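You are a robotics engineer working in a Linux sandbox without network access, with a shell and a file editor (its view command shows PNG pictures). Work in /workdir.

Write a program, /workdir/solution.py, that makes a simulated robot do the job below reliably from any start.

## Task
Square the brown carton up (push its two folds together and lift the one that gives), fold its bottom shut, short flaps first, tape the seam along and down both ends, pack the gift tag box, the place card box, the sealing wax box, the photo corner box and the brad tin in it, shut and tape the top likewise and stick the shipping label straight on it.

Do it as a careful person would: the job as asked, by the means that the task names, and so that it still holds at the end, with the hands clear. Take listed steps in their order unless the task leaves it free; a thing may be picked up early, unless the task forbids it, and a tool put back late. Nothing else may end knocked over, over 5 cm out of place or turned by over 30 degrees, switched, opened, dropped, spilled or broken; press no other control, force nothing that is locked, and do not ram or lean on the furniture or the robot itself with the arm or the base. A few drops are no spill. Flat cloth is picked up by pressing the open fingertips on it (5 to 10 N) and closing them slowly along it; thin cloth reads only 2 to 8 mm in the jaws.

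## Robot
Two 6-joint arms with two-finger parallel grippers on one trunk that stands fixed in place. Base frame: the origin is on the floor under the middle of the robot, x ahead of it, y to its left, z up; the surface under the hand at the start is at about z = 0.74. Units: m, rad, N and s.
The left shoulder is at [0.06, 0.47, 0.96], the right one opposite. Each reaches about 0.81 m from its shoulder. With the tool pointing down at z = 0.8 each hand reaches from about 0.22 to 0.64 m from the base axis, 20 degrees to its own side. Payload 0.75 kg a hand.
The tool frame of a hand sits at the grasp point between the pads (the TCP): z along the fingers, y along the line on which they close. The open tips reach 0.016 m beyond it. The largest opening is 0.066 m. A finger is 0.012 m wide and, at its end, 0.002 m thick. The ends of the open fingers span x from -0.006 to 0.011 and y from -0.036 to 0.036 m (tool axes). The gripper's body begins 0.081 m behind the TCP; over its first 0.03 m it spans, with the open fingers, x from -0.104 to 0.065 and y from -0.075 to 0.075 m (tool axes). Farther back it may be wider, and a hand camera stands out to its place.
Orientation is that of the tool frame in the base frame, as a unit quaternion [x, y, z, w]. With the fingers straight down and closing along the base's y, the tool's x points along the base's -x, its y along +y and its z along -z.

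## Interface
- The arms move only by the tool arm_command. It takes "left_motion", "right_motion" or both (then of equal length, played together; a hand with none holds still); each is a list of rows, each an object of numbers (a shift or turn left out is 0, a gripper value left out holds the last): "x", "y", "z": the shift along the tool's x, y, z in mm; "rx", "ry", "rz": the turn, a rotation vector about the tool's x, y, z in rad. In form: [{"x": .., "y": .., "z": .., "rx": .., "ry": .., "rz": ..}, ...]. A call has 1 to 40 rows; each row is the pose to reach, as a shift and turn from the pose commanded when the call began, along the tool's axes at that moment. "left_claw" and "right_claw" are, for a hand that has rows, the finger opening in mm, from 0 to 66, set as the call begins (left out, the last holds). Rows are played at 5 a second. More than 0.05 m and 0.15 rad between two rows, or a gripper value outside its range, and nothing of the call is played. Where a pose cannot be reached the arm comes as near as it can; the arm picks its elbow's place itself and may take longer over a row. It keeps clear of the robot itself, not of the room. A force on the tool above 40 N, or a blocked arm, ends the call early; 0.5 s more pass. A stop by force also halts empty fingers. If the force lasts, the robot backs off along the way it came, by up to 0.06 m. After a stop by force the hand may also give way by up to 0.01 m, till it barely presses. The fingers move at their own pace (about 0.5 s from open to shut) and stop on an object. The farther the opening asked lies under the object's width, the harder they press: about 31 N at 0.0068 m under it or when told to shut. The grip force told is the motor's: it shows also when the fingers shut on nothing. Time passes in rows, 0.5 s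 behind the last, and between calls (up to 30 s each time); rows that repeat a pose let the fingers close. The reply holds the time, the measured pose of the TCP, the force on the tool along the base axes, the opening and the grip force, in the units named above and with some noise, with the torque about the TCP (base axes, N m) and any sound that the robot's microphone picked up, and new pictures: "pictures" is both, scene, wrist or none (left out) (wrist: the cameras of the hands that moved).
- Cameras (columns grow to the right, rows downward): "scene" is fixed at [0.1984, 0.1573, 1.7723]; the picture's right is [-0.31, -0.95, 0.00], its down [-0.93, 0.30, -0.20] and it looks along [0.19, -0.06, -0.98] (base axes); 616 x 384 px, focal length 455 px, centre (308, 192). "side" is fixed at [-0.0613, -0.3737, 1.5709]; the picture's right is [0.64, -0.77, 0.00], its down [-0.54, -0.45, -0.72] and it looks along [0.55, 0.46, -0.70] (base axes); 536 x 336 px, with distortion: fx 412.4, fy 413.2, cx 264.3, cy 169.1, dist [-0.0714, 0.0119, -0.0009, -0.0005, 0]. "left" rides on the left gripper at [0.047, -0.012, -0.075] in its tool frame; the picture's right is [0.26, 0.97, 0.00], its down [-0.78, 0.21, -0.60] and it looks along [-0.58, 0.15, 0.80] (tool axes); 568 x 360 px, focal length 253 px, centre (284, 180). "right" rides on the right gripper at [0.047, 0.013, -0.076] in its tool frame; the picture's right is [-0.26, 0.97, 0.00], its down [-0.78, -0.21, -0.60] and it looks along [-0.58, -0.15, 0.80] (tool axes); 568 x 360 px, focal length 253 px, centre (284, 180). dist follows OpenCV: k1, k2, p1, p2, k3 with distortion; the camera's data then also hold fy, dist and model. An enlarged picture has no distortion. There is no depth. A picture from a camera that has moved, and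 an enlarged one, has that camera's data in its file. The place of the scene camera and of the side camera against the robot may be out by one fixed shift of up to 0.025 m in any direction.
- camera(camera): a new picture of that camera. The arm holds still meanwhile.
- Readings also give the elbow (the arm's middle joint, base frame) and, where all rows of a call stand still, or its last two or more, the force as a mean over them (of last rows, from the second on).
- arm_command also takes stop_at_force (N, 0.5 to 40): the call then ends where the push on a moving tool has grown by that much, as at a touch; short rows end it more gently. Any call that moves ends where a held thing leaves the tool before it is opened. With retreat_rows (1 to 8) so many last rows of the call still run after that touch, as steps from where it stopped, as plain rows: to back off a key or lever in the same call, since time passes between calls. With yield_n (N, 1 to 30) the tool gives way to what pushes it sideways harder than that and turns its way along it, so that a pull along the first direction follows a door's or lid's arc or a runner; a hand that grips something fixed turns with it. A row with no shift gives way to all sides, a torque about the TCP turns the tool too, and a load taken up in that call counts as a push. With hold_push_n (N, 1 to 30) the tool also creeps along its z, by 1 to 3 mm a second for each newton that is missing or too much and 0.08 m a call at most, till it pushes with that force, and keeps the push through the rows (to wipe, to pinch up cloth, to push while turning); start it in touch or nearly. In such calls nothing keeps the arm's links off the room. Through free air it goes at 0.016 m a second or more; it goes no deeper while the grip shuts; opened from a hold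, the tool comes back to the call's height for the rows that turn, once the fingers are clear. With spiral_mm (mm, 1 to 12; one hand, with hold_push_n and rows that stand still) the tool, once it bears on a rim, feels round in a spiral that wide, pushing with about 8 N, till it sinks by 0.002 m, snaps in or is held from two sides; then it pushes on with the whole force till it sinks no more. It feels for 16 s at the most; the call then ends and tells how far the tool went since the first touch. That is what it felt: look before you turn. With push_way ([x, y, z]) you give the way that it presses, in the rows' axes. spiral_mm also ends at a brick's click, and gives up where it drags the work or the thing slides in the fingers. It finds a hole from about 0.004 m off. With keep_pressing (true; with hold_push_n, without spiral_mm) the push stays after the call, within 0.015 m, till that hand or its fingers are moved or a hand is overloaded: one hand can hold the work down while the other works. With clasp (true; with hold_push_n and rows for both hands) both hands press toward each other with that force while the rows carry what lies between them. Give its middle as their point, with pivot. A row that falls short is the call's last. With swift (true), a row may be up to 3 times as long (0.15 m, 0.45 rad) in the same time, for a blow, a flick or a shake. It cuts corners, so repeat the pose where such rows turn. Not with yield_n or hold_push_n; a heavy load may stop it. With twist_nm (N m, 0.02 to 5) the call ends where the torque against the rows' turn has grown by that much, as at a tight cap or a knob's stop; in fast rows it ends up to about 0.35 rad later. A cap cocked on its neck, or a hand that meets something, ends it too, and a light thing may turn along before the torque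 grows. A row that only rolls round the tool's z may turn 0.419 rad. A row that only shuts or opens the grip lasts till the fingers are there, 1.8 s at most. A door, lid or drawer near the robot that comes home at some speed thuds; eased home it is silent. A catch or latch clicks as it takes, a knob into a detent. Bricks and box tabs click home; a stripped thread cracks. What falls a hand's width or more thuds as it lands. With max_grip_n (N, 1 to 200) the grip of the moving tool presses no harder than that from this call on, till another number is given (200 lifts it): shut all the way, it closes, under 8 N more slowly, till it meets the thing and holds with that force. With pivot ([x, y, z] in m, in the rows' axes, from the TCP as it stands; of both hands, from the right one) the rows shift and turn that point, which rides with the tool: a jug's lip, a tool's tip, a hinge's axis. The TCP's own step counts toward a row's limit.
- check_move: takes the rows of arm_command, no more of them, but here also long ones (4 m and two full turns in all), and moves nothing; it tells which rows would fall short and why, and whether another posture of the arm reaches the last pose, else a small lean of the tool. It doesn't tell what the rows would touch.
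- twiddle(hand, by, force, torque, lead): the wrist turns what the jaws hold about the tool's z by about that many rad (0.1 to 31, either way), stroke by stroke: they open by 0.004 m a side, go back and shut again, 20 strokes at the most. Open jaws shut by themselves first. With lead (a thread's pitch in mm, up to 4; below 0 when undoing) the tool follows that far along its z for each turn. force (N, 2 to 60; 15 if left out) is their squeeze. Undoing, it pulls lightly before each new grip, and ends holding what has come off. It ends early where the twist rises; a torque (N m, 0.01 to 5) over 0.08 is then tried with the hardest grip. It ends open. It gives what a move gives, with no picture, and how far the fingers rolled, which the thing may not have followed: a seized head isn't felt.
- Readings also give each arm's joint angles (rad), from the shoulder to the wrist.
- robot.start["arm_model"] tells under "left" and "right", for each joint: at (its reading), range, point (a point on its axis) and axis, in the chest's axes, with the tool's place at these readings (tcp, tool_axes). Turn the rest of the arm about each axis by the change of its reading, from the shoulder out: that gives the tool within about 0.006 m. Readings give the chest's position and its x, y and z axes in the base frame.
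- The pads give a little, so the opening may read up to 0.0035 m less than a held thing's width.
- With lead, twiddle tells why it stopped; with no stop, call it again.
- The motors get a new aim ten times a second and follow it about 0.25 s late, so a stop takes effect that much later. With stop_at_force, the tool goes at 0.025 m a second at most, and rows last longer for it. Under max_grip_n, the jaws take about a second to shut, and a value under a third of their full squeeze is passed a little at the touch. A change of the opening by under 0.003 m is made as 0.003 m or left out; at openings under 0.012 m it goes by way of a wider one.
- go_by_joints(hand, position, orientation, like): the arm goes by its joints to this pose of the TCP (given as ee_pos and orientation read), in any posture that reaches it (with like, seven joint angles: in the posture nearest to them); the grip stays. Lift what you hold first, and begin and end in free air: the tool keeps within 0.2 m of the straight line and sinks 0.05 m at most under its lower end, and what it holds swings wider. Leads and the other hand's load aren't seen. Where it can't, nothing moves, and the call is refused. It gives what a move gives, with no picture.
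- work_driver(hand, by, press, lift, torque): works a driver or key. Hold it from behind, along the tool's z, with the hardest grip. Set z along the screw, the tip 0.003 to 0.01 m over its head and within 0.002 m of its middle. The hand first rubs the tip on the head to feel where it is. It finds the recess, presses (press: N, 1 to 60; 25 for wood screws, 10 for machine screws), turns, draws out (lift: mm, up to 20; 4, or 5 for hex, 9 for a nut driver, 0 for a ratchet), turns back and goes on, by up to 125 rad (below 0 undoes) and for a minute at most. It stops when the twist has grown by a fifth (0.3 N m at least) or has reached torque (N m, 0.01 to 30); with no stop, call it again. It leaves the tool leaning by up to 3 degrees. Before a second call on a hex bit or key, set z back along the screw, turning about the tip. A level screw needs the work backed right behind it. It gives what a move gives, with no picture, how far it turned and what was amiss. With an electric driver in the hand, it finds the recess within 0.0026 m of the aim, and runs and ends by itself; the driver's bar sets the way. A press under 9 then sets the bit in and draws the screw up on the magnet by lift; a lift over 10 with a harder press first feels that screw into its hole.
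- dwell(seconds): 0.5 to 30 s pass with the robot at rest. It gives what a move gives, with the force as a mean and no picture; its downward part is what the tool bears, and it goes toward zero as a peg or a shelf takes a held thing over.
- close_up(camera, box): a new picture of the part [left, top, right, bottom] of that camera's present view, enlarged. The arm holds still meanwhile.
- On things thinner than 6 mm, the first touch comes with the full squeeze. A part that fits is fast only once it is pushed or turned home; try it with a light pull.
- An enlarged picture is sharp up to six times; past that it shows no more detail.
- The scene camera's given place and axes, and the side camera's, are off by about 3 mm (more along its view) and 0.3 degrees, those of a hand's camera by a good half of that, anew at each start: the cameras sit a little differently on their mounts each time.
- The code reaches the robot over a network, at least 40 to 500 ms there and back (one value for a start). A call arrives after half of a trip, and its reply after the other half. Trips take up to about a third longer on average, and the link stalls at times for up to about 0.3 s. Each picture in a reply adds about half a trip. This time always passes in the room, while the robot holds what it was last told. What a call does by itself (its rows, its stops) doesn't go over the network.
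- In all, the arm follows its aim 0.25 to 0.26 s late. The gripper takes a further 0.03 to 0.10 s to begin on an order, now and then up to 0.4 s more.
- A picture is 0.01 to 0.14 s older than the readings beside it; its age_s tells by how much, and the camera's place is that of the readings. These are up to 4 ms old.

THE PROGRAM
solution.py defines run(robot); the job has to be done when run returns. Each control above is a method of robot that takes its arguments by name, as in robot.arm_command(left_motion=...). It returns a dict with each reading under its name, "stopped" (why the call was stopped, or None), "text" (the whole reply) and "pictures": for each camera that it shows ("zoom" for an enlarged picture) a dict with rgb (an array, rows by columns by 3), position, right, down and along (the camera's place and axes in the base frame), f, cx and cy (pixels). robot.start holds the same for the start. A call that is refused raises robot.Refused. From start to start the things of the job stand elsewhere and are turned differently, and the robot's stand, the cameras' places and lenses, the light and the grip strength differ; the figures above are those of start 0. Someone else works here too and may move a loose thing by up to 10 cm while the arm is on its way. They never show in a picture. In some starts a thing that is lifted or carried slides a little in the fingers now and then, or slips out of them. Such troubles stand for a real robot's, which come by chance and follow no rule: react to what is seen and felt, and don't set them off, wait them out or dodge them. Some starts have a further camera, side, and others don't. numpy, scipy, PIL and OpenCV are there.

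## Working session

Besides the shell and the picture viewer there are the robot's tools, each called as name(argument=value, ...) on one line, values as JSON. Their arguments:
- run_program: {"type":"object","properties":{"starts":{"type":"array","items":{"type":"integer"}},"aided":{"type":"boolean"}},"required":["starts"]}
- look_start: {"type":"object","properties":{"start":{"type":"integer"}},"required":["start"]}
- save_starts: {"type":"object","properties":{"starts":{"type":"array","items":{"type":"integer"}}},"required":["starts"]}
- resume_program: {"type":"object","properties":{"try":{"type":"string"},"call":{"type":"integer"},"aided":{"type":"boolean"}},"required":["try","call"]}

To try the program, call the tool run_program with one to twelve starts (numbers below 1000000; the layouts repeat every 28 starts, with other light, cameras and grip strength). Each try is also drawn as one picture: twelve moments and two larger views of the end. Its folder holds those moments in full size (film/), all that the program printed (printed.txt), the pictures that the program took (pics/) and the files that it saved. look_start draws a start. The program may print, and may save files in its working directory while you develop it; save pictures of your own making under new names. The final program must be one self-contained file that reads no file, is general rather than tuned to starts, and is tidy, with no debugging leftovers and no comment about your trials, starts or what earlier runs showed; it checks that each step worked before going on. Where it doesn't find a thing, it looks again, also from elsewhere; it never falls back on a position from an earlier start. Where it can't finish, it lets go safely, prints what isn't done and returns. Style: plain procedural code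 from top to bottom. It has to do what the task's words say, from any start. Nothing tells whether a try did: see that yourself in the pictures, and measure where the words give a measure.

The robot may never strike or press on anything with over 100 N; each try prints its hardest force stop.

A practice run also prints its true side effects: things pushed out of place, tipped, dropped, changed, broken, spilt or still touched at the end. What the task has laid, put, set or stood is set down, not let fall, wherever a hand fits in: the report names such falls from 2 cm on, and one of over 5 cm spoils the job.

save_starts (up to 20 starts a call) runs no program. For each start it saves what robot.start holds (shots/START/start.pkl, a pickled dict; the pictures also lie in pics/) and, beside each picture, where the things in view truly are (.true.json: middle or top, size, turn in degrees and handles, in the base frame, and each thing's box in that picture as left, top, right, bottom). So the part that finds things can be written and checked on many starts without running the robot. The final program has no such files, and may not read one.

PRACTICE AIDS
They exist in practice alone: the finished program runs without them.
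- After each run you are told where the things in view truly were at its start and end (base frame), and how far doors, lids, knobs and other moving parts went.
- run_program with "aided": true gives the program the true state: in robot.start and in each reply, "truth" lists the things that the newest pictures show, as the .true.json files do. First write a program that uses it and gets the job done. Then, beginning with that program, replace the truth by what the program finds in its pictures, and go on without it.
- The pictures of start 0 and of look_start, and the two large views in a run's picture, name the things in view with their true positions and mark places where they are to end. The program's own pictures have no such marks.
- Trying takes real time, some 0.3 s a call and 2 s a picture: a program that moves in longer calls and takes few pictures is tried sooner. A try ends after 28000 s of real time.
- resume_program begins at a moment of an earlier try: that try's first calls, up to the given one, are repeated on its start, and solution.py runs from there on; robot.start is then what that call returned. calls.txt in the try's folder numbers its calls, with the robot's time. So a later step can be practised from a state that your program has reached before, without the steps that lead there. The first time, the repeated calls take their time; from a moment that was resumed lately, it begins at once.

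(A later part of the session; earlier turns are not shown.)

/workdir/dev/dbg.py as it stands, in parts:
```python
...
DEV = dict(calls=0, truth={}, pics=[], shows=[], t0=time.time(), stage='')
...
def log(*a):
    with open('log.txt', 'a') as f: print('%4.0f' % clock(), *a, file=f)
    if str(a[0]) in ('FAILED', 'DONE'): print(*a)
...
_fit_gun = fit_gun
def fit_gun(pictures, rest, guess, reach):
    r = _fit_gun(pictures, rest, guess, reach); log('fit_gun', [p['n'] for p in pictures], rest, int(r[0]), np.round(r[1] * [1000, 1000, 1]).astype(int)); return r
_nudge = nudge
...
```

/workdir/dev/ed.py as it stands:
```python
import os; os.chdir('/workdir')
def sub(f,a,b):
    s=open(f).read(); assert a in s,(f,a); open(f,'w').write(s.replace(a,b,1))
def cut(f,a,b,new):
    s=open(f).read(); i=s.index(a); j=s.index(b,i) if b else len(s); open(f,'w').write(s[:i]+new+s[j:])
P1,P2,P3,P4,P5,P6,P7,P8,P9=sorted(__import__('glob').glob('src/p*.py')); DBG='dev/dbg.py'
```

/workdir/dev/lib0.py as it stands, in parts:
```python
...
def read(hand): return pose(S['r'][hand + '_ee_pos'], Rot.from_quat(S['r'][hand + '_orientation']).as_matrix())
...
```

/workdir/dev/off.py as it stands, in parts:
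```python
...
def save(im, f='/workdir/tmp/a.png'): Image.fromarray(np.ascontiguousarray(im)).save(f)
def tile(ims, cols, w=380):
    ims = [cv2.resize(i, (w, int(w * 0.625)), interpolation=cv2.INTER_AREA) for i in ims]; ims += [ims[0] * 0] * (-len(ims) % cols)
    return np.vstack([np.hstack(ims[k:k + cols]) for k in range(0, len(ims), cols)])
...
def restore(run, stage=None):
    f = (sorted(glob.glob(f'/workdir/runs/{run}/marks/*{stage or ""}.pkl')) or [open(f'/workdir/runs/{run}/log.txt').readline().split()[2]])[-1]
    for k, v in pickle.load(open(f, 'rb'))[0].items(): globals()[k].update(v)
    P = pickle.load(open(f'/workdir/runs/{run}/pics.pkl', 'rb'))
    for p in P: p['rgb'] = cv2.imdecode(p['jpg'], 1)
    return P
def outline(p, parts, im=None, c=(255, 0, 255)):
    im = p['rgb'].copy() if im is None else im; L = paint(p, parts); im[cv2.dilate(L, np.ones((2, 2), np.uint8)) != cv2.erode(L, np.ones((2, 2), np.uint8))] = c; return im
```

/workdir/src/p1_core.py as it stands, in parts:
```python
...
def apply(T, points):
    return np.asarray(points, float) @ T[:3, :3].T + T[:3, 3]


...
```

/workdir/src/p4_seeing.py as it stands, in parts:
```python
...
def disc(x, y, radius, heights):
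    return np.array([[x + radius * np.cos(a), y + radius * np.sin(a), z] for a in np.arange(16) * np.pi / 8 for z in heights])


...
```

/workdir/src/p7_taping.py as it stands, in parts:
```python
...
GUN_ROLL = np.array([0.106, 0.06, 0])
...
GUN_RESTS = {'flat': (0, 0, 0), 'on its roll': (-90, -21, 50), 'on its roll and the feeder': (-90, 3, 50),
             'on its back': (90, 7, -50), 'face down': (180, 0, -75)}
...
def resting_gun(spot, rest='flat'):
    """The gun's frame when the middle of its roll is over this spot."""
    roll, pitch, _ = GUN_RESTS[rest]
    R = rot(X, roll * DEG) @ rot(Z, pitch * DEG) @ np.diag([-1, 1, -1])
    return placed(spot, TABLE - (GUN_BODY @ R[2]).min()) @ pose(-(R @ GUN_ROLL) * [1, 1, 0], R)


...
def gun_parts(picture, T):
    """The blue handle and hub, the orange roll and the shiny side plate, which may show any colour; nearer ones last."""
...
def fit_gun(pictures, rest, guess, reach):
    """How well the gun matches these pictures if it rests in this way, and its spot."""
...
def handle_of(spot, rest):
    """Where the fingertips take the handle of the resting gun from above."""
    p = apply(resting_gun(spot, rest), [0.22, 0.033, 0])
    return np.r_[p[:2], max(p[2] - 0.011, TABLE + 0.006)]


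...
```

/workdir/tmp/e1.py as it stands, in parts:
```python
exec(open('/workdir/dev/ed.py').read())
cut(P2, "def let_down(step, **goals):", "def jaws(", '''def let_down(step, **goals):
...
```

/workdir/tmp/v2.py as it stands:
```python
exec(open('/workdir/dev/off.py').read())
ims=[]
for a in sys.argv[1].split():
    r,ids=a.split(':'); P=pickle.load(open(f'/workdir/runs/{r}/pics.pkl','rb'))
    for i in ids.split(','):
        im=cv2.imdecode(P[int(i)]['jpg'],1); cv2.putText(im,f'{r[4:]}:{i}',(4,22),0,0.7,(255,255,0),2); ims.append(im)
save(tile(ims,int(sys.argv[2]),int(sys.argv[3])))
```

```bash
cd /workdir && cat src/p7_taping.py
```

```text
# ------------------------------------------------------------------ the tape gun

# The gun's frame sits in its roller: x runs up the handle, y toward the roll and z along the roller.
GUN = dict(runs=0, tries=0)     # how it rests or sits in the hand, where it belongs, and how often the strip in hand has been run
GUN_GRIP = inverse(tip(np.array([0.18, 0.033, 0.026]), frame(Z, -X)))
GUN_ROLL = np.array([0.106, 0.06, 0])
GUN_BODY = np.vstack([disc(0, 0, 0.0125, (-0.029, 0.029)), disc(*GUN_ROLL[:2], 0.053, (-0.029, 0.022)),
                      corners((0.2, 0.25, 0.297), (0.022, 0.044), (-0.012, 0.012))])
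# For each way that it may come to rest: how far it is rolled and pitched, and the roll that tips it into the next better one.
GUN_RESTS = {'flat': (0, 0, 0), 'on its roll': (-90, -21, 50), 'on its roll and the feeder': (-90, 3, 50),
             'on its back': (90, 7, -50), 'face down': (180, 0, -75)}
GUN_WEIGHT, GUN_CENTRE, SHOULDER_TORQUE = 4.2, np.array([0.133, 0.045, 0]), 14.6
# With the forearm level and the gun over its place, the wrist swings from the posture that picks it up to the one that tapes.
CARRY = np.array([[yaw, lift, 1.72 - lift, 1.57, bend, -1.57] for yaw, lift, bend in ((0.25, 0.15, 1.5), (0.42, -0.05, 0.45), (0.72, -0.08, -0.45))])
# The roller's way, as (along the seam, over the top, lean of the handle).
TO_WALL = [(-0.18, 0.04, -15), (-0.15, -0.01, -60), (-0.143, -0.037, -60), (-0.135, -0.035, -60)]
UP_WALL = [(-0.126, -0.034, -60), (-0.126, -0.015, -63), (-0.126, 0.035, -63)]
TO_TOP = [(-0.108, 0.035, 5), (-0.101, 0.0125, 5)]
ALONG_TOP = [(-0.055, 0.0125, 5), (0.04, 0.0125, 5)]
TEAR_OFF = [(0.03, 0.055, 0), (-0.065, 0.06, 0)]


def rolling(spot, stations, grip):
    """The tool poses that put the gun's roller at these stations."""
    a, n = heading(spot[2]), heading(spot[2] - 90)
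    return [pose(on_top(spot, along - 0.003, 0, up), frame(n, Z * np.cos(lean * DEG) + a * np.sin(lean * DEG))) @ inverse(grip)
            for along, up, lean in stations]


def resting_gun(spot, rest='flat'):
    """The gun's frame when the middle of its roll is over this spot."""
    roll, pitch, _ = GUN_RESTS[rest]
    R = rot(X, roll * DEG) @ rot(Z, pitch * DEG) @ np.diag([-1, 1, -1])
    return placed(spot, TABLE - (GUN_BODY @ R[2]).min()) @ pose(-(R @ GUN_ROLL) * [1, 1, 0], R)


def holding(spot, along=0.09):
    """The left hand's open fingers keep both long flaps down, ahead of the strip, turned so that the wrist is never straight."""
    point = on_top(spot, along, 0, 0.002)
    askew = wrap(spot[2] + 180 - bearing(point - SHOULDER['left']), 360)
    return tip(point, tool(spot[2] + 180 + np.clip(7 - askew, 0, 10), 52))


def gun_spare(path, skip, grip=GUN_GRIP):
    """How much the right arm has to spare on this joint path with the gun in its hand: in joints, strength and room."""
    poses = [forward('right', q) for q in path]
    strain = 0
    for q, T in zip(path, poses):
        lever = apply(T @ grip, GUN_CENTRE) - SHOULDER['right']
        strain = max(strain, abs(torques('right', q)[0][1]) + GUN_WEIGHT * lever @ heading(q[0] / DEG))
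    body, skip = np.vstack([apply(T @ grip, GUN_BODY) for T in poses]), skip + ('table',)
    return [min(slack(q - ARM['right']['offset']) for q in path) - 0.04, np.abs(path[:, 4]).min() - 0.15, 0.1 * (SHOULDER_TORQUE - strain),
            8 * room('right', poses, 0.022, skip), 8 * clearance(body, skip)]


def taping_path(spot):
    way = rolling(spot, TO_WALL + UP_WALL + TO_TOP + ALONG_TOP + TEAR_OFF, gripped([4, 0, 5, 3]))
    found = [postures('right', T) for T in way]
    if not all(found):
        raise Failed('the seam is out of reach')
    return np.array([min(both, key=lambda q: q[4]) for both in found])


def taping_spare(spot):
    """What there is to spare in all the steps that are done with the carton at this spot."""
    try:
        path = taping_path(spot)
    except Failed:
        return [-1]
    skip = ('carton',)
    grasping = apply(resting_gun(SPOT['tape gun']) @ inverse(GUN_GRIP), hand_points('right', 0.05))
    return (gun_spare(path, ('carton', 'tape gun')) + [2 * (spot[0] - STATE['mat'][0] + 0.195), 0.3 - 0.02 * abs(spot[2] - 133)]
            + [4 * clearance(disc(*spot[:2], 0.137, (0.745,)), ('table', 'carton')) - 0.02]
            + [5 * distance(grasping, spot, LENGTH / 2, BREADTH / 2, 1) - 0.03]
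            + [max(spare(hand, way[:2] + way[-3:], 0.066, skip) for way in crease_ways(spot, hand)[::2]) for hand in SIDE]
            + [max(spare(hand, way, 0, skip) for way in long_flap_ways(spot, hand, (95,))[:2]) for hand in SIDE]
            + [max(spare(hand, way[1:], 0, skip) for way in swinging_ways(hand, spot, spot - 95 * Z, spot[2], LENGTH / 2)[1:3])
               for hand in SIDE]
            + [spare('left', [T], 0.066, skip) + 0.05 for T in (holding(spot), holding(spot, 0), drag_way([spot])[1])])


def plan_taping():
    """Choose where the carton is shut and taped."""
    starts = [(x, y, turn) for x in (0.36, 0.39, 0.42) for y in (-0.07, -0.03, 0.01, 0.05) for turn in (128, 138)]
    PLACE['taping'] = best_plan(taping_spare, starts, [0.02, 0.02, 6])


def raising(spot, askew, pull, sideways, turn):
    """The gun is stood up on its front end, which is drawn along the table only while the gun is fairly flat."""
    lying, grasp, foot = resting_gun(spot), inverse(GUN_GRIP)[:3, 3], 0.029 * Z

    def axes(t):
        return rot(Z, (askew + turn * t * t) * DEG) @ rot(heading(spot[2] + 90 - sideways), 78 * t * DEG) @ lying[:3, :3]

    first, last = (apply(lying, grasp) - pull * t * heading(spot[2]) + axes(t) @ (foot - grasp) for t in (0, 1))
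    way = []
    for t in np.linspace(0, 1, 16):
        p = first + (last - first) * min(1, 1.8 * t) - axes(t) @ foot
        way.append(pose(np.r_[p[:2], TABLE - 0.001 - (GUN_BODY @ axes(t)[2]).min()], axes(t)))
    return [shifted(way[0], 0.08 * Z)] + way + [shifted(way[-1], 0.07 * Z)]


def carry_stops(q):
    """The stops on the way to taping, for a wrist that is bent to the side that it is at these joint angles."""
    return CARRY * np.where([0, 0, 0, 1, 0, 1], np.sign(q[3]), 1)


def plan_raising(spot, grip):
    """The right arm's joint path from over the lying gun to where the gun hangs from the hand, and what it has to spare there."""
    behind = bearing(np.r_[spot[:2], 0] - SHOULDER['right']) - spot[2] - 180

    def path_of(x, step=1.0):
        way = [T @ inverse(grip) for T in raising(spot, *x)]
        side = np.sign(wrap(x[0] - x[2] + x[3] - behind, 360))
        start = nearest('right', way[0], np.array([0.4, 0.4, 1.8, 0, 1, -1.8 * side]))
        return [start] + [trace({'right': nearest('right', a, start)}, {'right': [b]}, step, 1)['right'] for a, b in zip(way, way[1:])]

    def margins(x):
        try:
            path = np.vstack(path_of(x))
        except Failed:
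            return [-1]
        path = np.vstack([path, np.linspace(path[-1], carry_stops(path[-1])[0], 6)])
        return gun_spare(path, ('tape gun',), grip) + [0.2 - 0.006 * abs(x[0]), 0.4 - 2 * x[1]]

    turns = sorted(wrap(behind + np.array([65, 85, 105, -65, -85, -105]), 360), key=abs)[:3]
    starts = [(askew * np.sign(turn), pull, -20 * np.sign(turn), turn - 20 * np.sign(turn))
              for askew in (0, 12) for pull in (-0.02, 0.02, 0.06) for turn in turns]
    best = best_plan(margins, starts, [5, 0.02, 12, 12])
    margin = min(margins(best))
    return path_of(best, 0.015) if margin > -1 else None, margin


def bear(weight):
    """The right arm takes over so much of the gun's weight."""
    grip = gripped(GUN['seat'])
    ARM['right']['load'] = (apply(grip, GUN_CENTRE) * (weight == GUN_WEIGHT), weight * Z)
    ARM['right']['held'] = apply(grip, GUN_BODY) if weight else np.zeros((0, 3))


def gripped(x):
    """The gun's frame in the hand's, if it has pitched and twisted by x[:2] degrees and slid by x[2:] mm."""
    return pose([x[2] / 1000, 0, x[3] / 1000], rot(Z, x[1] * DEG) @ rot(Y, -x[0] * DEG)) @ GUN_GRIP


def gun_parts(picture, T):
    """The blue handle and hub, the orange roll and the shiny side plate, which may show any colour; nearer ones last."""
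    eye = apply(inverse(T), picture['pose'][:3, 3])
    handle = np.vstack([corners((0.172, 0.29), (0.022, 0.044), (-0.0145, 0.0145)), corners((0.167, 0.294), (0.026, 0.04), (-0.01, 0.01))])
    parts = [(2, disc(0.106, 0.06, 0.053, (-0.024, 0.024))), (1, disc(0.106, 0.06, 0.035, (0.024 * np.sign(eye[2]),)))]
    parts.insert(2 * int(eye[0] > 0.16), (1, handle))
    if eye[2] > 0.027:
        parts.append((3, np.vstack([disc(0, 0, 0.015, (0.027,)), disc(0.106, 0.06, 0.03, (0.027,)), corners((0.19,), (0.02, 0.046), (0.027,))])))
    return [(number, apply(T, points)) for number, points in parts]


def fit_grip(pictures, T, guess):
    clues = [[clue(picture, names) for names in ('blue', 'orange wood')] for picture in pictures]
    for picture, fields in zip(pictures, clues):
        image = paint(picture, gun_parts(picture, T @ gripped(guess)))
        for number, weight in enumerate((1, 0.4)):
            fields[number] = fields[number] * weight / (np.count_nonzero(image == number + 1) + 2000)

    def score(x):
        seen = sum(agreement(picture, gun_parts(picture, T @ gripped(x)), fields)[0] for picture, fields in zip(pictures, clues))
        return seen - 0.002 * np.sum(np.minimum(((x - [guess[0], 0, guess[2], guess[3]]) / [15, 1.5, 10, 4]) ** 2, [25, 400, 25, 25]))

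    slid = max((guess + [pitch, 0, along, out] for pitch in (-12, 0, 12) for along in (0, 30, 60, 90) for out in (0, 16, 32)), key=score)
    x = max((climb(score, start, [4, 1, 4, 2], 2) for start in (guess, guess + [10, 0, 0, 0], slid)), key=score)
    return minimize(lambda y: -score(y), x, method='Nelder-Mead', options=dict(initial_simplex=x + 2 * np.eye(5, 4), maxfev=150)).x


def see_grip():
    """See how the gun sits in the hand. Tells whether that is still as before."""
    T, before = actual('right'), GUN['seat']
    if not 0.012 < width('right') < 0.032:
        bear(0)
        raise Failed('the tape gun has left the hand')
    GUN['seat'] = fit_grip([take('right'), look_at(apply(T @ gripped(before), GUN_BODY), 0.06)], T, before) * [1, 0, 1, 1]
    bear(GUN_WEIGHT)
    return np.abs(GUN['seat'] - before).max() < 8


def check_grip():
    see_grip()
    if (np.abs(GUN['seat']) > [14, 1, 28, 16]).any():
        raise Failed('the tape gun has slid in the hand')


def fit_gun(pictures, rest, guess, reach):
    """How well the gun matches these pictures if it rests in this way, and its spot."""
    clues = [unhidden(picture) * [clue(picture, 'blue'), clue(picture, 'orange') + share(picture, 'wood card')] for picture in pictures]

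    def model(picture, spot):
        T = resting_gun(spot, rest)
        return gun_parts(picture, T) + [(2, apply(T, disc(0, 0, 0.0125, (-0.024, 0.024))))] * ('on its' in rest)

    def score(spot):
        return sum(agreement(picture, model(picture, spot), fields)[0] for picture, fields in zip(pictures, clues))

    spot = scan(pictures[0], lambda x: model(pictures[0], x), clues[0], np.array(guess, float), reach, np.arange(-180, 180, 10))
    spot = climb(score, spot, [0.008, 0.008, 5])
    return score(spot), spot, rest


def search_gun():
    """Find the gun after a fall, however it has come to rest."""
    def best(pictures, guess, reach):
        return max((fit_gun(pictures, rest, guess, reach) for rest in GUN_RESTS), key=lambda fit: fit[0])

    park()
    see_carton()
    middle = np.r_[STATE['mat'] - [0, 0.2], 0]
    for step in None, (-0.1, -0.25), (0.1, -0.15), (-0.1, 0.05), (0.1, 0.1):
        wide = look_down(middle[:2] + step) if step else look_at(around(middle, 0.35), 0)
        spot = best([wide], middle, 0.45)[1]
        BLOCKS['tape gun'] = [part_of(spot, -0.03, 0, 0.17, 0.07, 0.9)]
        park()
        pictures = [look_at(around(spot, 0.18), 0)]
        score, spot, rest = best(pictures, spot, 0.06)
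        if score > 800:
            break
    else:
        raise Failed('the tape gun is not to be seen')
    _, spot, GUN['rest'] = best(pictures + [look_down(spot)], spot, 0.06)
    park()
    remember('tape gun', spot)
    if GUN['rest'] != 'flat':
        BLOCKS['tape gun'] = [bounding(spot, part) for part in np.split(apply(resting_gun(spot, GUN['rest']), GUN_BODY), (32, 64))]


def look_for_gun():
    """Tells whether the gun lies flat where it belongs. If someone has moved it from there, it belongs where it lies now."""
    spot, match = glance('tape gun', SPOT['tape gun'], 0.13, 40)
    if match > 0.65:
        GUN['rest'] = 'flat'
        remember('tape gun', spot)
    else:
        search_gun()
    spot = SPOT['tape gun']
    if 'place' not in GUN or GUN['rest'] == 'flat' and apart(spot, GUN.get('left at', spot)) > 0.02:
        GUN['place'] = spot
    shift, turn = gap(*[resting_gun(x, rest) @ pose(GUN_CENTRE) for x, rest in ((spot, GUN['rest']), (GUN['place'], 'flat'))])
    GUN.pop('left at', None)
    if shift < 0.028 and turn < 20 * DEG:
        GUN['left at'] = spot
    return 'left at' in GUN


def pick_gun():
    for _ in range(5):
        (over, down, *up, away), _ = plan_raising(SPOT['tape gun'], GUN_GRIP)
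        travel('right', over)
        jaws(right=0.05)
        if still_in_view('tape gun', 'right'):
            GUN.pop('left at', None)
            play({'right': down})
            settle('right')
            jaws(right=0)
            if 0.018 < width('right') < 0.027:
                break
            jaws(right=0.05)
            play({'right': np.vstack([down[::-1], over])})
        park('right')
        look_for_gun()
    else:
        raise Failed('the tape gun could not be picked up')
    GUN['seat'] = np.array([0., 0, 4, 2])
    del BLOCKS['tape gun']
    bear(3)
    play({'right': np.vstack(up)})
    bear(GUN_WEIGHT)
    play({'right': away})
    check_grip()
    for q in carry_stops(away[-1]):
        hop('right', q)
    check_grip()


def put_gun_back():
    """Lay the gun down where it belongs, however it now sits in the hand."""
    if ARM['right']['q'][3] < 0 < ARM['right']['q'][4]:
        for q in carry_stops(ARM['right']['q']):
            hop('right', q)
    if ARM['right']['q'][4] < 0:
        travel('right', CARRY[2])
        hop('right', CARRY[1])
        hop('right', CARRY[0])
    see_grip()
    for _ in range(3):
        (over, down, *up, away), _ = plan_raising(GUN['place'], gripped(GUN['seat']))
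        hop('right', away[-1])
        if see_grip():
            break
        rise('right', by=0.06)
    play({'right': away[::-1]})
    bear(3)
    play({'right': np.vstack([down[-1], *up])[::-1]})
    bear(0)
    jaws(right=0.05)
    play({'right': np.vstack([down[::-1], over])})
    remember('tape gun', GUN['place'])
    park('right')


def handle_of(spot, rest):
    """Where the fingertips take the handle of the resting gun from above."""
    p = apply(resting_gun(spot, rest), [0.22, 0.033, 0])
    return np.r_[p[:2], max(p[2] - 0.011, TABLE + 0.006)]


def handling_ways(moves):
    """Ways to take the resting gun by its handle, make these moves with it and leave it."""
    ways = []
    for tilt in 0, 25, -25:
        for flip in 0, 180:
            grasp = tip(handle_of(SPOT['tape gun'], GUN['rest']), tool(SPOT['tape gun'][2] + flip, tilt))
            hand = apply(grasp, hand_points('right', 0.05))
            if min(distance(hand, *box) for box in BLOCKS['tape gun'][:-1]) > 0.003:
                way = [shifted(T @ grasp, max(0, TABLE + 0.003 - apply(T, hand)[:, 2].min()) * Z) for T in moves]
                out = way[-1] @ pose(-0.05 * Z)
                ways.append([shifted(way[0], 0.09 * Z)] + way + [out, shifted(out, 0.1 * Z)])
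    return ways


def about(point, axis, angle):
    return pose(point, rot(axis, angle * DEG)) @ pose(-point)


def astray(spot):
    """How far a spot is from the gun's place."""
    return apart(np.r_[spot[:2], wrap(spot[2] - GUN['place'][2], 360)], np.r_[GUN['place'][:2], 0])


def gun_move(x, tipping):
    """Draw the gun along the table by x[:2] and turn it by x[2]; then, if asked, roll it over by its handle until it tips.

    Gives the hand's way, what there is to spare for the hand and for the gun, and the spot at which the gun ends up."""
    spot, rest, skip = SPOT['tape gun'], GUN['rest'], ('table', 'tape gun')
    handle, roll = handle_of(spot, rest), GUN_RESTS[rest][2] * tipping
    edge = np.r_[handle[:2], TABLE] - 0.02 * np.sign(roll) * heading(spot[2] + 90)
    moves = [shifted(about(handle, Z, t * x[2]), t * np.r_[x[:2], 0]) for t in np.linspace(0, 1, 5)]
    moves += [moves[-1] @ about(edge, heading(spot[2]), angle) for angle in [*np.linspace(0, roll, 5)[1:], 90 * np.sign(roll)]]
    way, guns = choose('right', handling_ways(moves[:-1]), 0.05, skip), [T @ resting_gun(spot, rest) for T in moves]
    free = [clearance(apply(T, GUN_BODY), skip) for T in guns]
    margins = [spare('right', way, 0.05, skip), 8 * (min(free[1:]) - min(0, free[0])),
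               8 * (apply(guns[-1], GUN_CENTRE)[0] - STATE['mat'][0] + 0.215)]
    return way, margins, np.r_[apply(guns[-1], GUN_ROLL)[:2], bearing(-guns[-1][:3, 0])]


def plan_gun_move(tipping):
    """The move that takes the gun the nearest to its place without meeting anything."""
    def worth(x):
        _, margins, end = gun_move(x, tipping)
        return np.minimum(margins, 0.05) - 0.2 * astray(end)

    spot = SPOT['tape gun']
    home = np.r_[(handle_of(GUN['place'], 'flat') - handle_of(spot, GUN['rest']))[:2], wrap(GUN['place'][2] - spot[2], 360)]
    starts = [home, *corners((-0.08, 0, 0.08), (-0.08, 0, 0.08), (-50, 0, 50)), *(home * [a, a, b] for a in (0.5, 1) for b in (0, 0.5))]
    return gun_move(best_plan(worth, starts, [0.03, 0.03, 20]), tipping)


def handle_gun(way):
    approach('right', way, 0.05)
    go(0.008, right=way[1])
    jaws(right=0)
    if not 0.012 < width('right') < 0.036:
        raise Failed('the hand has missed the handle of the tape gun')
    go(0.01, 0.06, right=way[2:-2])
    jaws(right=0.05)
    go(0.015, right=way[-2:])
    park('right')


def nudge_gun():
    """Push the gun by its roll toward its place, as far as there is room."""
    spot = SPOT['tape gun']
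    body, middle, home = apply(resting_gun(spot, GUN['rest']), GUN_BODY), np.r_[spot[:2], 0.775], np.r_[(GUN['place'] - spot)[:2], 0]

    def room_for(move):
        start = middle - 0.075 * unit(move)
        return min(0.005, clearance(start[None]) - 0.008, 0.71 - np.linalg.norm((start - SHOULDER['right'])[:2]),
                   *(clearance(body + t * move, ('table', 'tape gun')) for t in (0.5, 1)))

    move = max((length * heading(bearing(home) + turn) for length in (0.1, 0.07, 0.04) for turn in (0, -30, 30, -60, 60)), key=room_for)
    nudge('right', middle - 0.075 * unit(move), move + 0.02 * unit(move), 'tape gun')
    remember('tape gun', spot + move)


def tidy_gun():
    """See that the gun lies flat where it belongs. The more tries that takes, the less room is asked for."""
    while not look_for_gun():
        if GUN['tries'] == 12:
            raise Failed('the tape gun could not be put back')
        least, flat = -0.03 * GUN['tries'], GUN['rest'] == 'flat'
        GUN['tries'] += 1
        see_carton()
        way, margins, end = plan_gun_move(not flat)
        stuck = min(margins) < least or flat and astray(end) > 0.03
        if stuck and flat and plan_raising(SPOT['tape gun'], GUN_GRIP)[1] > least:
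            pick_gun()
            put_gun_back()
        elif stuck and SPOT['tape gun'][1] < SPOT['carton'][1] and apart(SPOT['carton'], PLACE['middle']) > 0.07:
            swing_to(PLACE['middle'])
        else:
            if stuck and not flat:
                way, margins, end = plan_gun_move(False)
            if margins[0] < least / 2 - 0.03:
                nudge_gun()
            else:
                handle_gun(way)
                remember('tape gun', end)
    GUN['tries'] = 0


# ------------------------------------------------------------------ taping

def press(hand, T, force):
    """Come down on the carton at this pose and stay there, pressing."""
    go(0.015, **{hand: shifted(T, 0.018 * Z)})
    push(hand, -Z)
    go(0.01, **{hand: T})
    push(hand, -force * Z)
    go(hold=2, **{hand: T})


def roll(stations, step, force=(0, 0, 0)):
    """Take the gun's roller through these stations, pressing with this force."""
    grip = gripped(GUN['seat'])
    push('right', force, grip[:3, 3])
    go(step, right=rolling(SPOT['carton'], stations, grip))


def run_tape():
    """One strip, up the right-hand end wall and along most of the seam, while the left hand holds the carton.

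    It first holds it in the middle, so that the roller can't tip it, and later makes way for the roller."""
    approach('left', [shifted(holding(SPOT['carton']), up * Z) for up in (0.1, 0)], 0.066)
    if not still_there():
        raise Failed('the carton has been moved')
    spot, a = SPOT['carton'], heading(SPOT['carton'][2])
    go(left=shifted(holding(spot, 0.005), 0.09 * Z))
    press('left', holding(spot, 0.005), 12)
    expect_carton(STATE['stance'], spot, [90] * 4)
    travel('right', taping_path(spot)[0])
    roll(TO_WALL[:2], 0.03)
    check_grip()
    GUN['runs'] += 1
    roll(TO_WALL[2:], 0.008)
    settle('right')
    for force in (3, 4, 5):
        roll(UP_WALL[:1], 0.004, force * a)
    for _ in range(3):
        beyond = (fingertip('right') - apply(aim('right'), FINGERTIP)) @ a
        if beyond < 0.004:
            break
        SPOT['carton'][:2] += min(beyond - 0.002, 0.007) * a[:2]
        roll(UP_WALL[:1], 0.004, 5 * a)
    roll(UP_WALL[1:], 0.005, 4.5 * a)
    roll(TO_TOP[:1], 0.01)
    see_grip()
    roll(TO_TOP[1:], 0.005)
    roll(ALONG_TOP[:1], 0.008, -6 * Z)
    rise('left', by=0.018)
    press('left', holding(spot), 12)
    roll(ALONG_TOP[1:], 0.008, -6 * Z)
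    roll(TEAR_OFF, 0.01)
    see_grip()
    travel('right', CARRY[2])
    rise('left', by=0.06)
    park('left')


def contrast(picture, places):
    """How much redder, bluer and lighter the carton is near its middle than beside it: for both sides, at each (along, up)."""
    def tones(acrosses):
        points = np.array([[on_top(SPOT['carton'], along, across, up) for across in acrosses] for along, up in places])
        return np.median([sample(picture, image, points, np.nan) for image in colours(picture)], axis=2)

    return np.array([tones(side * np.linspace(0.004, 0.016, 4)) - tones(side * np.linspace(0.04, 0.056, 5)) for side in (1, -1)])


def strip_holds():
    """Look at the strip: on the seam with the scene camera, on the end wall with the right hand's.

    Tape is less blue than the card, unless it shines; the gap between open flaps is dark."""
    spot = see_carton()
    seam = contrast(look_at(around(spot, 0.13, 0.91), 0), [(along, 0) for along in np.arange(-0.105, 0.02, 0.01)])
    views = [[tip(on_top(spot, 0.0003 * turn - 0.16, -0.0007 * turn, 0.03), tool(spot[2] - turn, tilt))]
             for turn in (0, 25, 50) for tilt in (25, 10)]
    approach('right', choose('right', views, 0.066), 0.066)
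    wall = contrast(take('right'), [(-LENGTH / 2, up) for up in np.arange(-0.032, -0.007, 0.004)])
    park('right')
    on_seam = (np.linalg.norm(seam, axis=1) > 0.045) & (seam[:, 2] > -0.33)
    return on_seam.all(0).mean() > 0.65 and (wall[:, 1] < -0.13).any(0).mean() > 0.8


def line_up():
    """See that the carton stands where it is taped, and nowhere that the right arm is too weak for."""
    for _ in range(3):
        if apart(see_carton(), PLACE['taping']) > 0.03:
            swing_to(PLACE['taping'])
        if gun_spare(taping_path(SPOT['carton']), ())[2] > 0:
            return
        PLACE['taping'] = PLACE['taping'] - [0.003, 0, 4]
        swing_to(PLACE['taping'])


def lay_strip():
    while not (GUN['runs'] and strip_holds()):
        if GUN['runs'] == 3:
            STATE['doubts'].append('a strip of tape does not seem to hold')
            break
        tidy_gun()
        line_up()
        pick_gun()
        run_tape()
        put_gun_back()
    GUN['runs'] = 0
    for _ in range(3):
        if not attempt(tidy_gun):
            break
        let_go()


def turn_round():
    swing_to(PLACE['taping'] - [0, 0, 180])
    expect_carton(STATE['stance'], SPOT['carton'][:3] + [0, 0, 180])
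```

```bash
cd /workdir && awk '/MARK lay_strip3/{f=1} f' runs/167_start167/log.txt | grep -v fit_gun | cut -c1-190 | tail -n +26 | head -30; python3 tmp/v2.py "167_start167:141,142,150,151" 2 600
```

```text
1031 tape gun scene 153 [522 -88] 109.4 m0.26
1031 tape gun scene 154 [516 -91] 112.4 m0.25
1031 carton 155 upright [404 -41] 87.5 [93 90 90 90 90] m0.90 d [0 0] 
1049 carton 159 upright [404 -41] 87.5 [93 90 90 90 90] m0.90 d [0 0] 
1049 SLIDE on its roll and the feeder tip [-0.04  0.07  1.35] [553 -79 108] [ 515 -299   11]
1049 FAILED lay_strip3 lay_strip Failed the right hand cannot reach [ 0.59 -0.19  0.92] ['lay_strip:2167', 'tidy_gun:2064', 'handle_gun:2017', 'approach:496']
1052 tape gun scene 160 [521 -85] 109.5 m0.25
1052 tape gun scene 161 [516 -92] 112.5 m0.25
1052 carton 162 upright [404 -41] 87.5 [93 90 90 90 90] m0.90 d [0 0] 
1066 carton 166 upright [404 -41] 87.5 [93 90 90 90 90] m0.90 d [0 0] 
1066 SLIDE on its roll and the feeder tip [-0.03  0.07  1.35] [553 -79 107] [ 515 -298   12]
1078 FAILED lay_strip3 lay_strip Failed the hand has missed the handle of the tape gun ['lay_strip:2167', 'tidy_gun:2064', 'handle_gun:2021']
1080 STOP go_by_joints stopped (right hand): the force on the tool passed its limit at 40 N (the r l [ 264  702 1016] F[-2 -3 -5] r [ 584 -189  812] F[-21  -7  -3]
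1080 FAILED lay_strip3 let_go Failed stopped (right hand): the force on the tool passed its limit at 40 N (the readin ['let_go:2542', 'get_clear:2523', 'hop:351']
1081 STOP go_by_joints stopped (right hand): the force on the tool passed its limit at 40 N (the r l [ 264  702 1017] F[-3 -2 -3] r [ 584 -190  814] F[-13  -4  -5]
1081 FAILED lay_strip3 let_go Failed stopped (right hand): the force on the tool passed its limit at 40 N (the readin ['let_go:2542', 'get_clear:2523', 'hop:351']
1082 STOP go_by_joints stopped (right hand): the force on the tool passed its limit at 40 N (the r l [ 264  702 1017] F[-2 -2 -4] r [ 585 -192  815] F[-18  -7  -4]
1082 FAILED lay_strip3 let_go Failed stopped (right hand): the force on the tool passed its limit at 40 N (the readin ['let_go:2542', 'get_clear:2523', 'hop:351']
1082 tape gun scene 167 [423 -36] 119.4 m0.05
1082 tape gun scene 168 [419 -38] 121.4 m0.07
1085 STOP go_by_joints stopped (right hand): the force on the tool passed its limit at 40 N (the r l [ 262  700 1015] F[1 4 4] r [ 600 -320  828] F[-10  -1  -4]
1085 FAILED lay_strip3 lay_strip Failed stopped (right hand): the force on the tool passed its limit at 40 N (the readin ['lay_strip:2167', 'tidy_gun:2045', 'look_for_gun:1892', 'search_gun:
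1089 tape gun scene 169 [420 -38] 156.9 m-0.03
1089 tape gun scene 170 [410 -38] 168.9 m-0.04
1089 carton 171 upright [403 -41] 87.5 [93 90 90 90 90] m0.90 d [-1  0] 
1112 carton 177 upright [403 -42] 86.5 [93 90 90 90 90] m0.91 d [ 0 -1] 
1112 SLIDE face down tip [-0.06  0.15  1.23] [ 436 -286   18] [ 503 -288    8]
1126 SHORT right hand out of reach, approached as far as the arm can: row 11 (row 11: the arm would meet the robot's body
1126 REFUSED go_by_joints right it found no way there; nothing moved [ 0.72  0.16  2.57 -1.53  0.17 -1.25] [ 0.71  0.21  0.    2.56 -1.8   0.18 -0.98]
1126 FAILED lay_strip3 lay_strip Failed the right arm found no way ['lay_strip:2167', 'tidy_gun:2064', 'handle_gun:2018', 'go:445', 'play:2618', 'play:403', 'carry_on:420', 'hop:343']
```

View /workdir/tmp/a.png

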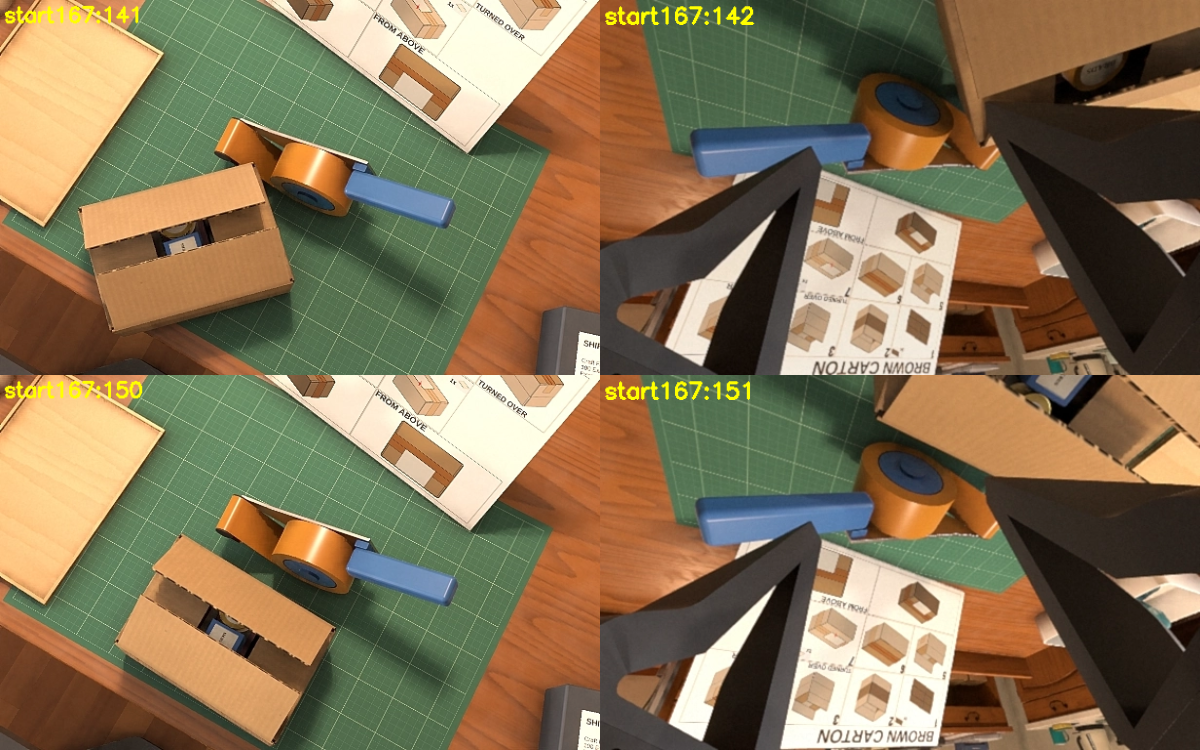

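```bash
cd /workdir && cat > tmp/g1.py <<'EOF'
exec(open('/workdir/dev/off.py').read())
P=restore('167_start167','lay_strip3')
ims=[]
for rest,spot in (('on its roll',[0.551,-0.077,109]),('on its roll and the feeder',[0.553,-0.077,109])):
    T=resting_gun(np.array(spot),rest)
    print(rest,handle_of(np.array(spot),rest),apply(T,[[0,0,0],GUN_ROLL,[0.29,0.033,0]]))
    for n in (150,151):
        p=P[n]; ims.append(outline(p,gun_parts(p,T)+[(2, apply(T, disc(0, 0, 0.0125, (-0.024, 0.024))))]))
save(tile(ims,2,600))
EOF
python3 tmp/g1.py; awk '$1>1064 && $1<1090' runs/167_start167/moves.txt | cut -c1-150
```

```text
on its roll [ 0.5888 -0.1868  0.7669] [[ 0.5258 -0.0038  0.8875]
 [ 0.551  -0.077   0.7935]
 [ 0.6101 -0.2486  0.7528]]
on its roll and the feeder [ 0.5896 -0.1833  0.8149] [[ 0.5175  0.0261  0.8473]
 [ 0.553  -0.077   0.7929]
 [ 0.6124 -0.2494  0.8295]]
1074.2 648 r [ 585 -187  905] err [-2.1  0.4 -3.2] push [0. 0. 0.] F [-19.  -7.  -2.] w50.0
1077.2 649 r [ 585 -187  815] err [-2.4  0.5 -3.2] push [0. 0. 0.] F [4. 1. 4.] w50.0
1078.5 650 r [ 585 -187  815] err [-1.5 -0.2 -4.3] push [0. 0. 0.] F [-4. -2.  6.] w3.6
1087.1 658 r [ 600 -320  968] err [-1.9 20.8 -4.9] push [0. 0. 0.] F [-23.  -3.  -9.] w3.6
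```

View /workdir/tmp/a.png

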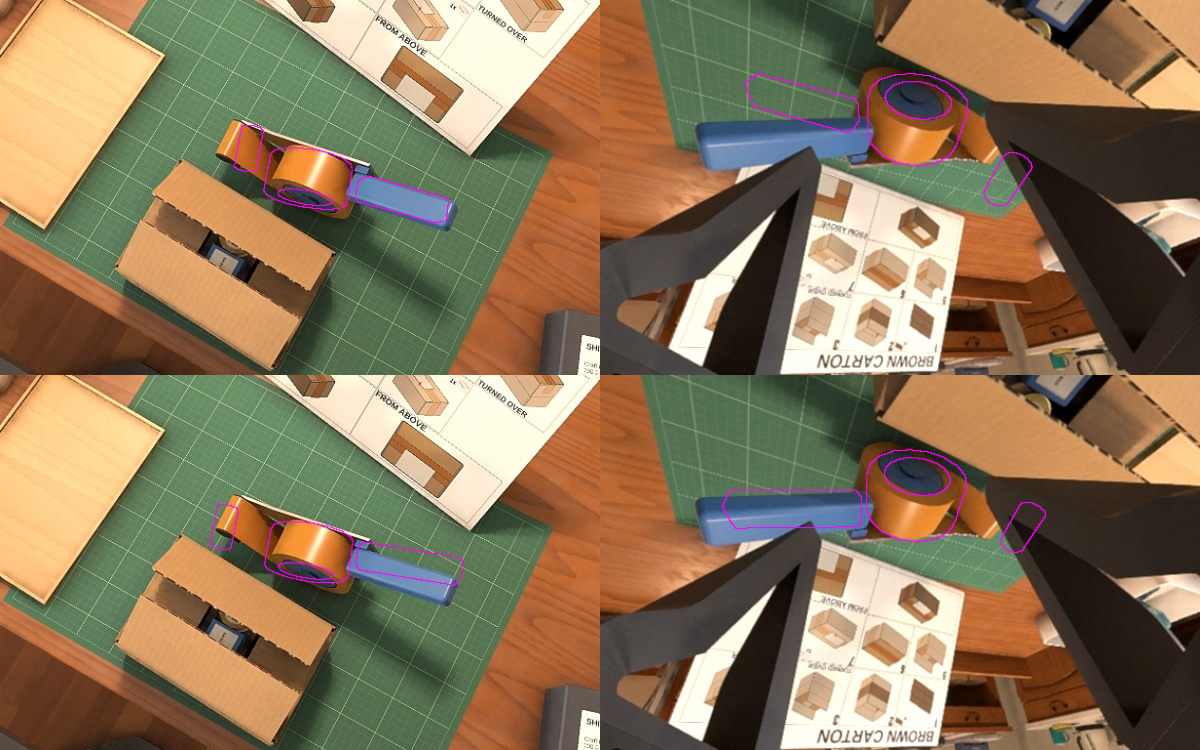

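```bash
cd /workdir && cat > tmp/g1.py <<'EOF'
exec(open('/workdir/dev/off.py').read())
P=restore('167_start167','lay_strip3')
res=[]
for roll_ in (-105,-90,-75):
  for pitch in (-21,3,15,25,35,49):
    GUN_RESTS['on its x']=(roll_,pitch,50)
    s,spot,_=fit_gun([P[150],P[151]],'on its x',np.array([0.55,-0.077,109]),0.04); res.append((s,spot,roll_,pitch)); print(roll_,pitch,int(s),spot)
s,spot,roll_,pitch=max(res,key=lambda r:r[0]); GUN_RESTS['on its x']=(roll_,pitch,50); T=resting_gun(spot,'on its x')
save(tile([outline(p,gun_parts(p,T)+[(2, apply(T, disc(0, 0, 0.0125, (-0.024, 0.024))))]) for p in (P[150],P[151])],2,600))
EOF
python3 tmp/g1.py; ls runs/167_start167/film
```

```text
-105 -21 5209 [  0.5547  -0.0686 110.875 ]
-105 3 9037 [  0.5543  -0.0704 110.25  ]
-105 15 11985 [  0.5562  -0.0758 105.875 ]
-105 25 13703 [  0.5586  -0.0855 101.5   ]
-105 35 12112 [ 0.5602 -0.0958 96.1875]
-105 49 5957 [ 0.5595 -0.1144 91.8125]
-90 -21 5013 [  0.5507  -0.077  109.    ]
-90 3 8462 [  0.5518  -0.0784 109.625 ]
-90 15 12182 [  0.5534  -0.0823 101.1875]
-90 25 16190 [ 0.5535 -0.0892 94.625 ]
-90 35 13688 [ 0.5534 -0.0943 89.3125]
-90 49 5851 [ 0.553  -0.0994 83.6875]
-75 -21 4038 [  0.5391  -0.0796 115.875 ]
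-75 3 7537 [  0.5409  -0.0818 111.5   ]
-75 15 10466 [ 0.5437 -0.0839 99.3125]
-75 25 13589 [ 0.5439 -0.0901 88.6875]
-75 35 11192 [ 0.5447 -0.0959 77.75  ]
-75 49 4512 [ 0.5395 -0.103  72.125 ]
00_0s.png
01_38s.png
02_73s.png
03_128s.png
04_192s.png
05_272s.png
06_380s.png
07_528s.png
08_687s.png
09_847s.png
10_995s.png
11_1132s.png
```

View /workdir/tmp/a.png

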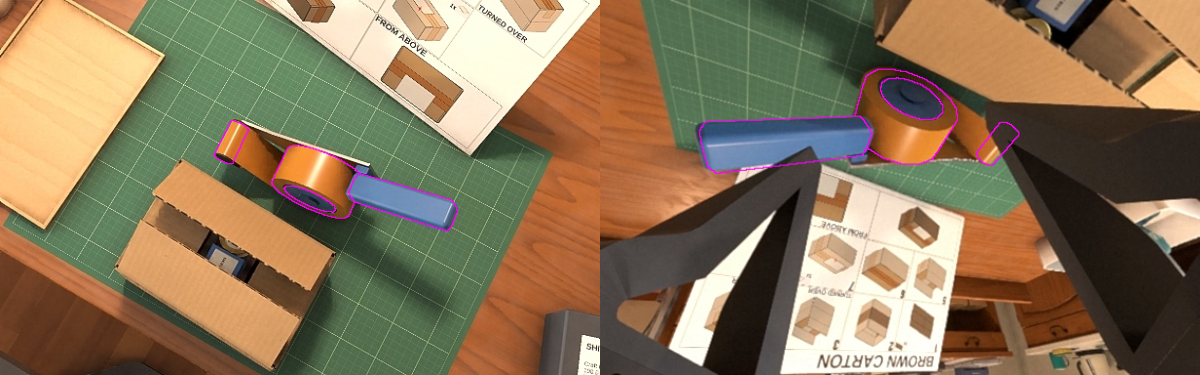

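```bash
cd /workdir && cat > tmp/e.py <<'EOF'
exec(open('/workdir/dev/ed.py').read())
cut(P7, "GUN_RESTS = {", "GUN_WEIGHT,", """GUN_RESTS = {'flat': (0, 0, 0), 'on its back': (90, 7, -50), 'face down': (180, 0, -75),
             **{f'on its roll at {pitch} degrees': (-90, pitch, 50) for pitch in range(-21, 52, 12)}}
""")
sub(DBG, """    r = _fit_gun(pictures, rest, guess, reach); log('fit_gun', [p['n'] for p in pictures], rest, int(r[0]), np.round(r[1] * [1000, 1000, 1]).astype(int)); return r""",
"""    r = _fit_gun(pictures, rest, guess, reach); DEV.setdefault('gunfits', []).append(r)
    if rest == list(GUN_RESTS)[-1]: log('fit_gun', [p['n'] for p in pictures], *[(f[2][-14:], int(f[0]), np.round(f[1] * [1000, 1000, 1]).astype(int).tolist()) for f in sorted(DEV.pop('gunfits'), key=lambda f: -f[0])[:2]])
    return r""")
EOF
python3 tmp/e.py; ./mk 1; ./mc 167_start167; awk '/MARK fold_shut2/{f=1} /MARK lay_strip3/{f=0} f' runs/167_start146/log.txt | cut -c1-150 | head -44;  awk '/MARK stand_on_top/{f=1} /MARK fold_shut/{f=0} f' runs/167_start150/log.txt | cut -c1-150 | head -40
```

```text
look_round:42 square_up:42 stand_on_top:74 fold_shut:93 lay_strip:143 turn_round:223 lay_strip2:257 stand_upright:335 pack:385 fold_shut2:499 lay_strip3:552
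 839 MARK fold_shut2 call 536 real 580
 852 carton 126 upright [393  29] 89.5 [ 92   0  -1 -11   0] m0.54 d [0 0] 
 866 carton 127 upright [391 -15] 134.1 [91 -4  0  0  0] m0.46 d [-3 -1] 
 873 carton 128 upright [389 -19] 128.1 [ 98   2  -2 -12   0] m0.23 d [-2 -4] 
 877 carton 129 upright [326  42] 141.6 [ 98  -3 -18 -36   0] m0.21 d [-63  61] 
 877 carton 130 upright [329  36] 141.6 [ 93  -4 -20 -40   0] m0.21 d [ 4 -6] 
 881 carton 131 upright [392 -13] 133.9 [92 -2  0 -1  0] m0.33 d [ 63 -50] 
 881 carton 132 upright [392 -13] 133.9 [92 -2  0 -1  0] m0.33 d [0 0] 
 885 carton 133 upright [388 -17] 128.9 [ 97   1  -1 -14   0] m0.23 d [-4 -4] 
 885 FAILED fold_shut2 fold_shut Failed the carton keeps being moved ['fold_shut:1646', 'fold_short_flaps:1611', 'come_to_carton:1238']
 909 carton 134 upright [330  35] 141.9 [ 93  -4 -20 -29   0] m0.22 d [-59  52] 
 909 carton 135 upright [326  37] 142.4 [ 91  -4 -29 -31   0] m0.21 d [-4  2] 
 913 carton 136 upright [392 -14] 133.9 [92 -2  0 -1  0] m0.33 d [ 66 -51] 
 913 carton 137 upright [391 -14] 133.9 [92 -3  0  0  0] m0.33 d [-1 -1] 
 917 carton 138 upright [386 -16] 128.4 [ 92   1  -2 -24   0] m0.22 d [-6 -2] 
 920 carton 139 upright [314  57] 140.4 [ 90   0 -10 -26   0] m0.22 d [-72  73] 
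 920 carton 140 upright [313  56] 140.9 [ 91  -1 -11 -32   0] m0.21 d [-1 -1] 
 920 FAILED fold_shut2 fold_shut Failed the carton keeps being moved ['fold_shut:1646', 'fold_short_flaps:1611', 'come_to_carton:1238']
 942 carton 141 upright [393 -12] 133.4 [93  0  0 -3  0] m0.46 d [ 80 -67] 
 942 carton 142 upright [394 -12] 133.4 [93  0  0 -3  0] m0.46 d [1 0] 
 949 carton 143 upright [395 -12] 133.6 [ 94   0  -2 -11   0] m0.25 d [ 1 -1] 
 958 STOP arm_command stopped in row 3 (right hand): the held thing left the tool; the commanded  l [334  80 813] F[-3  5 -2] r [479 -74 806] F[-2 -2 
 961 STOP arm_command stopped in row 2 (right hand): the held thing left the tool; the commanded  l [334  81 813] F[-3  6  0] r [481 -76 810] F[-5 -4 
 962 STOP go_by_joints stopped (right hand): the held thing left the tool; the commanded pose is n l [334  81 813] F[-3  6  0] r [482 -77 810] F[-2 -2
 976 carton 144 upright [392 -11] 133.1 [93  2 90 -3 90] m0.58 d [-3  2] 
 982 carton 145 upright [393 -10] 133.1 [93  3 90 -4 90] m0.58 d [1 1] 
 997 carton 146 upright [392 -11] 133.6 [92 47 90 46 90] m0.72 d [-1 -1] 
 121 MARK stand_on_top call 78 real 88
 127 carton 26 lying [438  24] 97.4 [80 -3 -5  0  0] m0.87 d [0 0] 
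 137 carton 27 lying [439  24] 97.4 [80 -3 -4  0  1] m0.88 d [  3 -21] 
 141 carton 28 lying [438  24] 97.4 [80 -3 -3  0  0] m0.88 d [0 0] 
 151 carton 29 lying [439  24] 97.4 [80 -3 -4  0  1] m0.88 d [  3 -21] 
 156 carton 30 lying [438  24] 97.4 [80 -3 -3  0  0] m0.88 d [0 0] 
 166 carton 31 lying [439  24] 97.4 [80 -3 -3  0  1] m0.88 d [  3 -21] 
 178 carton 32 lying [438  25] 97.4 [80 -2 -5  0 -1] m0.87 d [0 1] 
 204 carton 33 inverted [489   2] 90.0 [ 89 -16   1 -45   1] m0.73 d [ 43 -44] 
 204 carton 34 inverted [489   4] 90.0 [ 89 -16   2 -45   1] m0.73 d [0 2] 
 204 carton 35 lying [474  32] 90.0 [85 -5 -1  0  1] m0.91 d [ 29 -15] 
 204 carton 35 inverted [493 -16] 86.0 [ 69 -15 -17 -61   2] m0.64 d [ 47 -63] 
 204 FAILED stand_on_top stand_on_top Failed the carton did not turn over ['stand_on_top:1506']
 217 carton 36 lying [474  32] 89.8 [85 -6  1  0  0] m0.92 d [0 0] 
 223 FAILED stand_on_top stand_on_top Failed something is in the way beside the carton ['stand_on_top:1501', 'turn_over:1460']
 246 carton 37 lying [474  32] 89.8 [85 -6  1  0  0] m0.92 d [0 0] 
 272 carton 38 inverted [477 -21] 89.2 [ 86 -16  -7 -44   2] m0.70 d [ 31 -67] 
 272 carton 39 inverted [489 -12] 90.0 [ 77  -8  -1 -67   3] m0.74 d [12  8] 
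 272 carton 40 lying [461  16] 90.0 [85 -3 -8  0  0] m0.90 d [ 16 -31] 
 272 carton 40 inverted [489 -12] 90.0 [ 77  -8   0 -67   2] m0.75 d [ 44 -58] 
 272 FAILED stand_on_top stand_on_top Failed the carton did not turn over ['stand_on_top:1506']
 278 carton 41 lying [461  16] 90.0 [85 -1 -7  0  1] m0.90 d [0 0] 
 288 carton 42 lying [461  20] 89.5 [85 -4 -5  0 -1] m0.90 d [  0 -27] 
 293 carton 43 lying [461  20] 89.5 [85 -4 -5  0  0] m0.90 d [0 0] 
 303 carton 44 lying [461  20] 89.5 [85 -4 -3  0 -1] m0.90 d [  0 -26] 
 307 carton 45 lying [461  20] 89.5 [85 -3 -5  0  0] m0.90 d [0 0] 
 318 carton 46 lying [461  20] 89.5 [85 -4 -5  0 -1] m0.90 d [  0 -26] 
 329 carton 47 lying [461  20] 89.5 [85 -3 -5  0  0] m0.90 d [0 0] 
 355 carton 48 inverted [499  51] 102.2 [73 -1  0 -1  3] m0.93 d [54  5] 
 355 carton 49 inverted [499  52] 102.5 [72 -1  0 -1  3] m0.94 d [0 1] 
 355 carton 50 lying [437 274] 84.0 [85 27  0  0  5] m-0.02 d [ -9 227] 
 355 carton 50 inverted [498  51] 102.5 [72 -2 -1  0  4] m0.91 d [53  4] 
```

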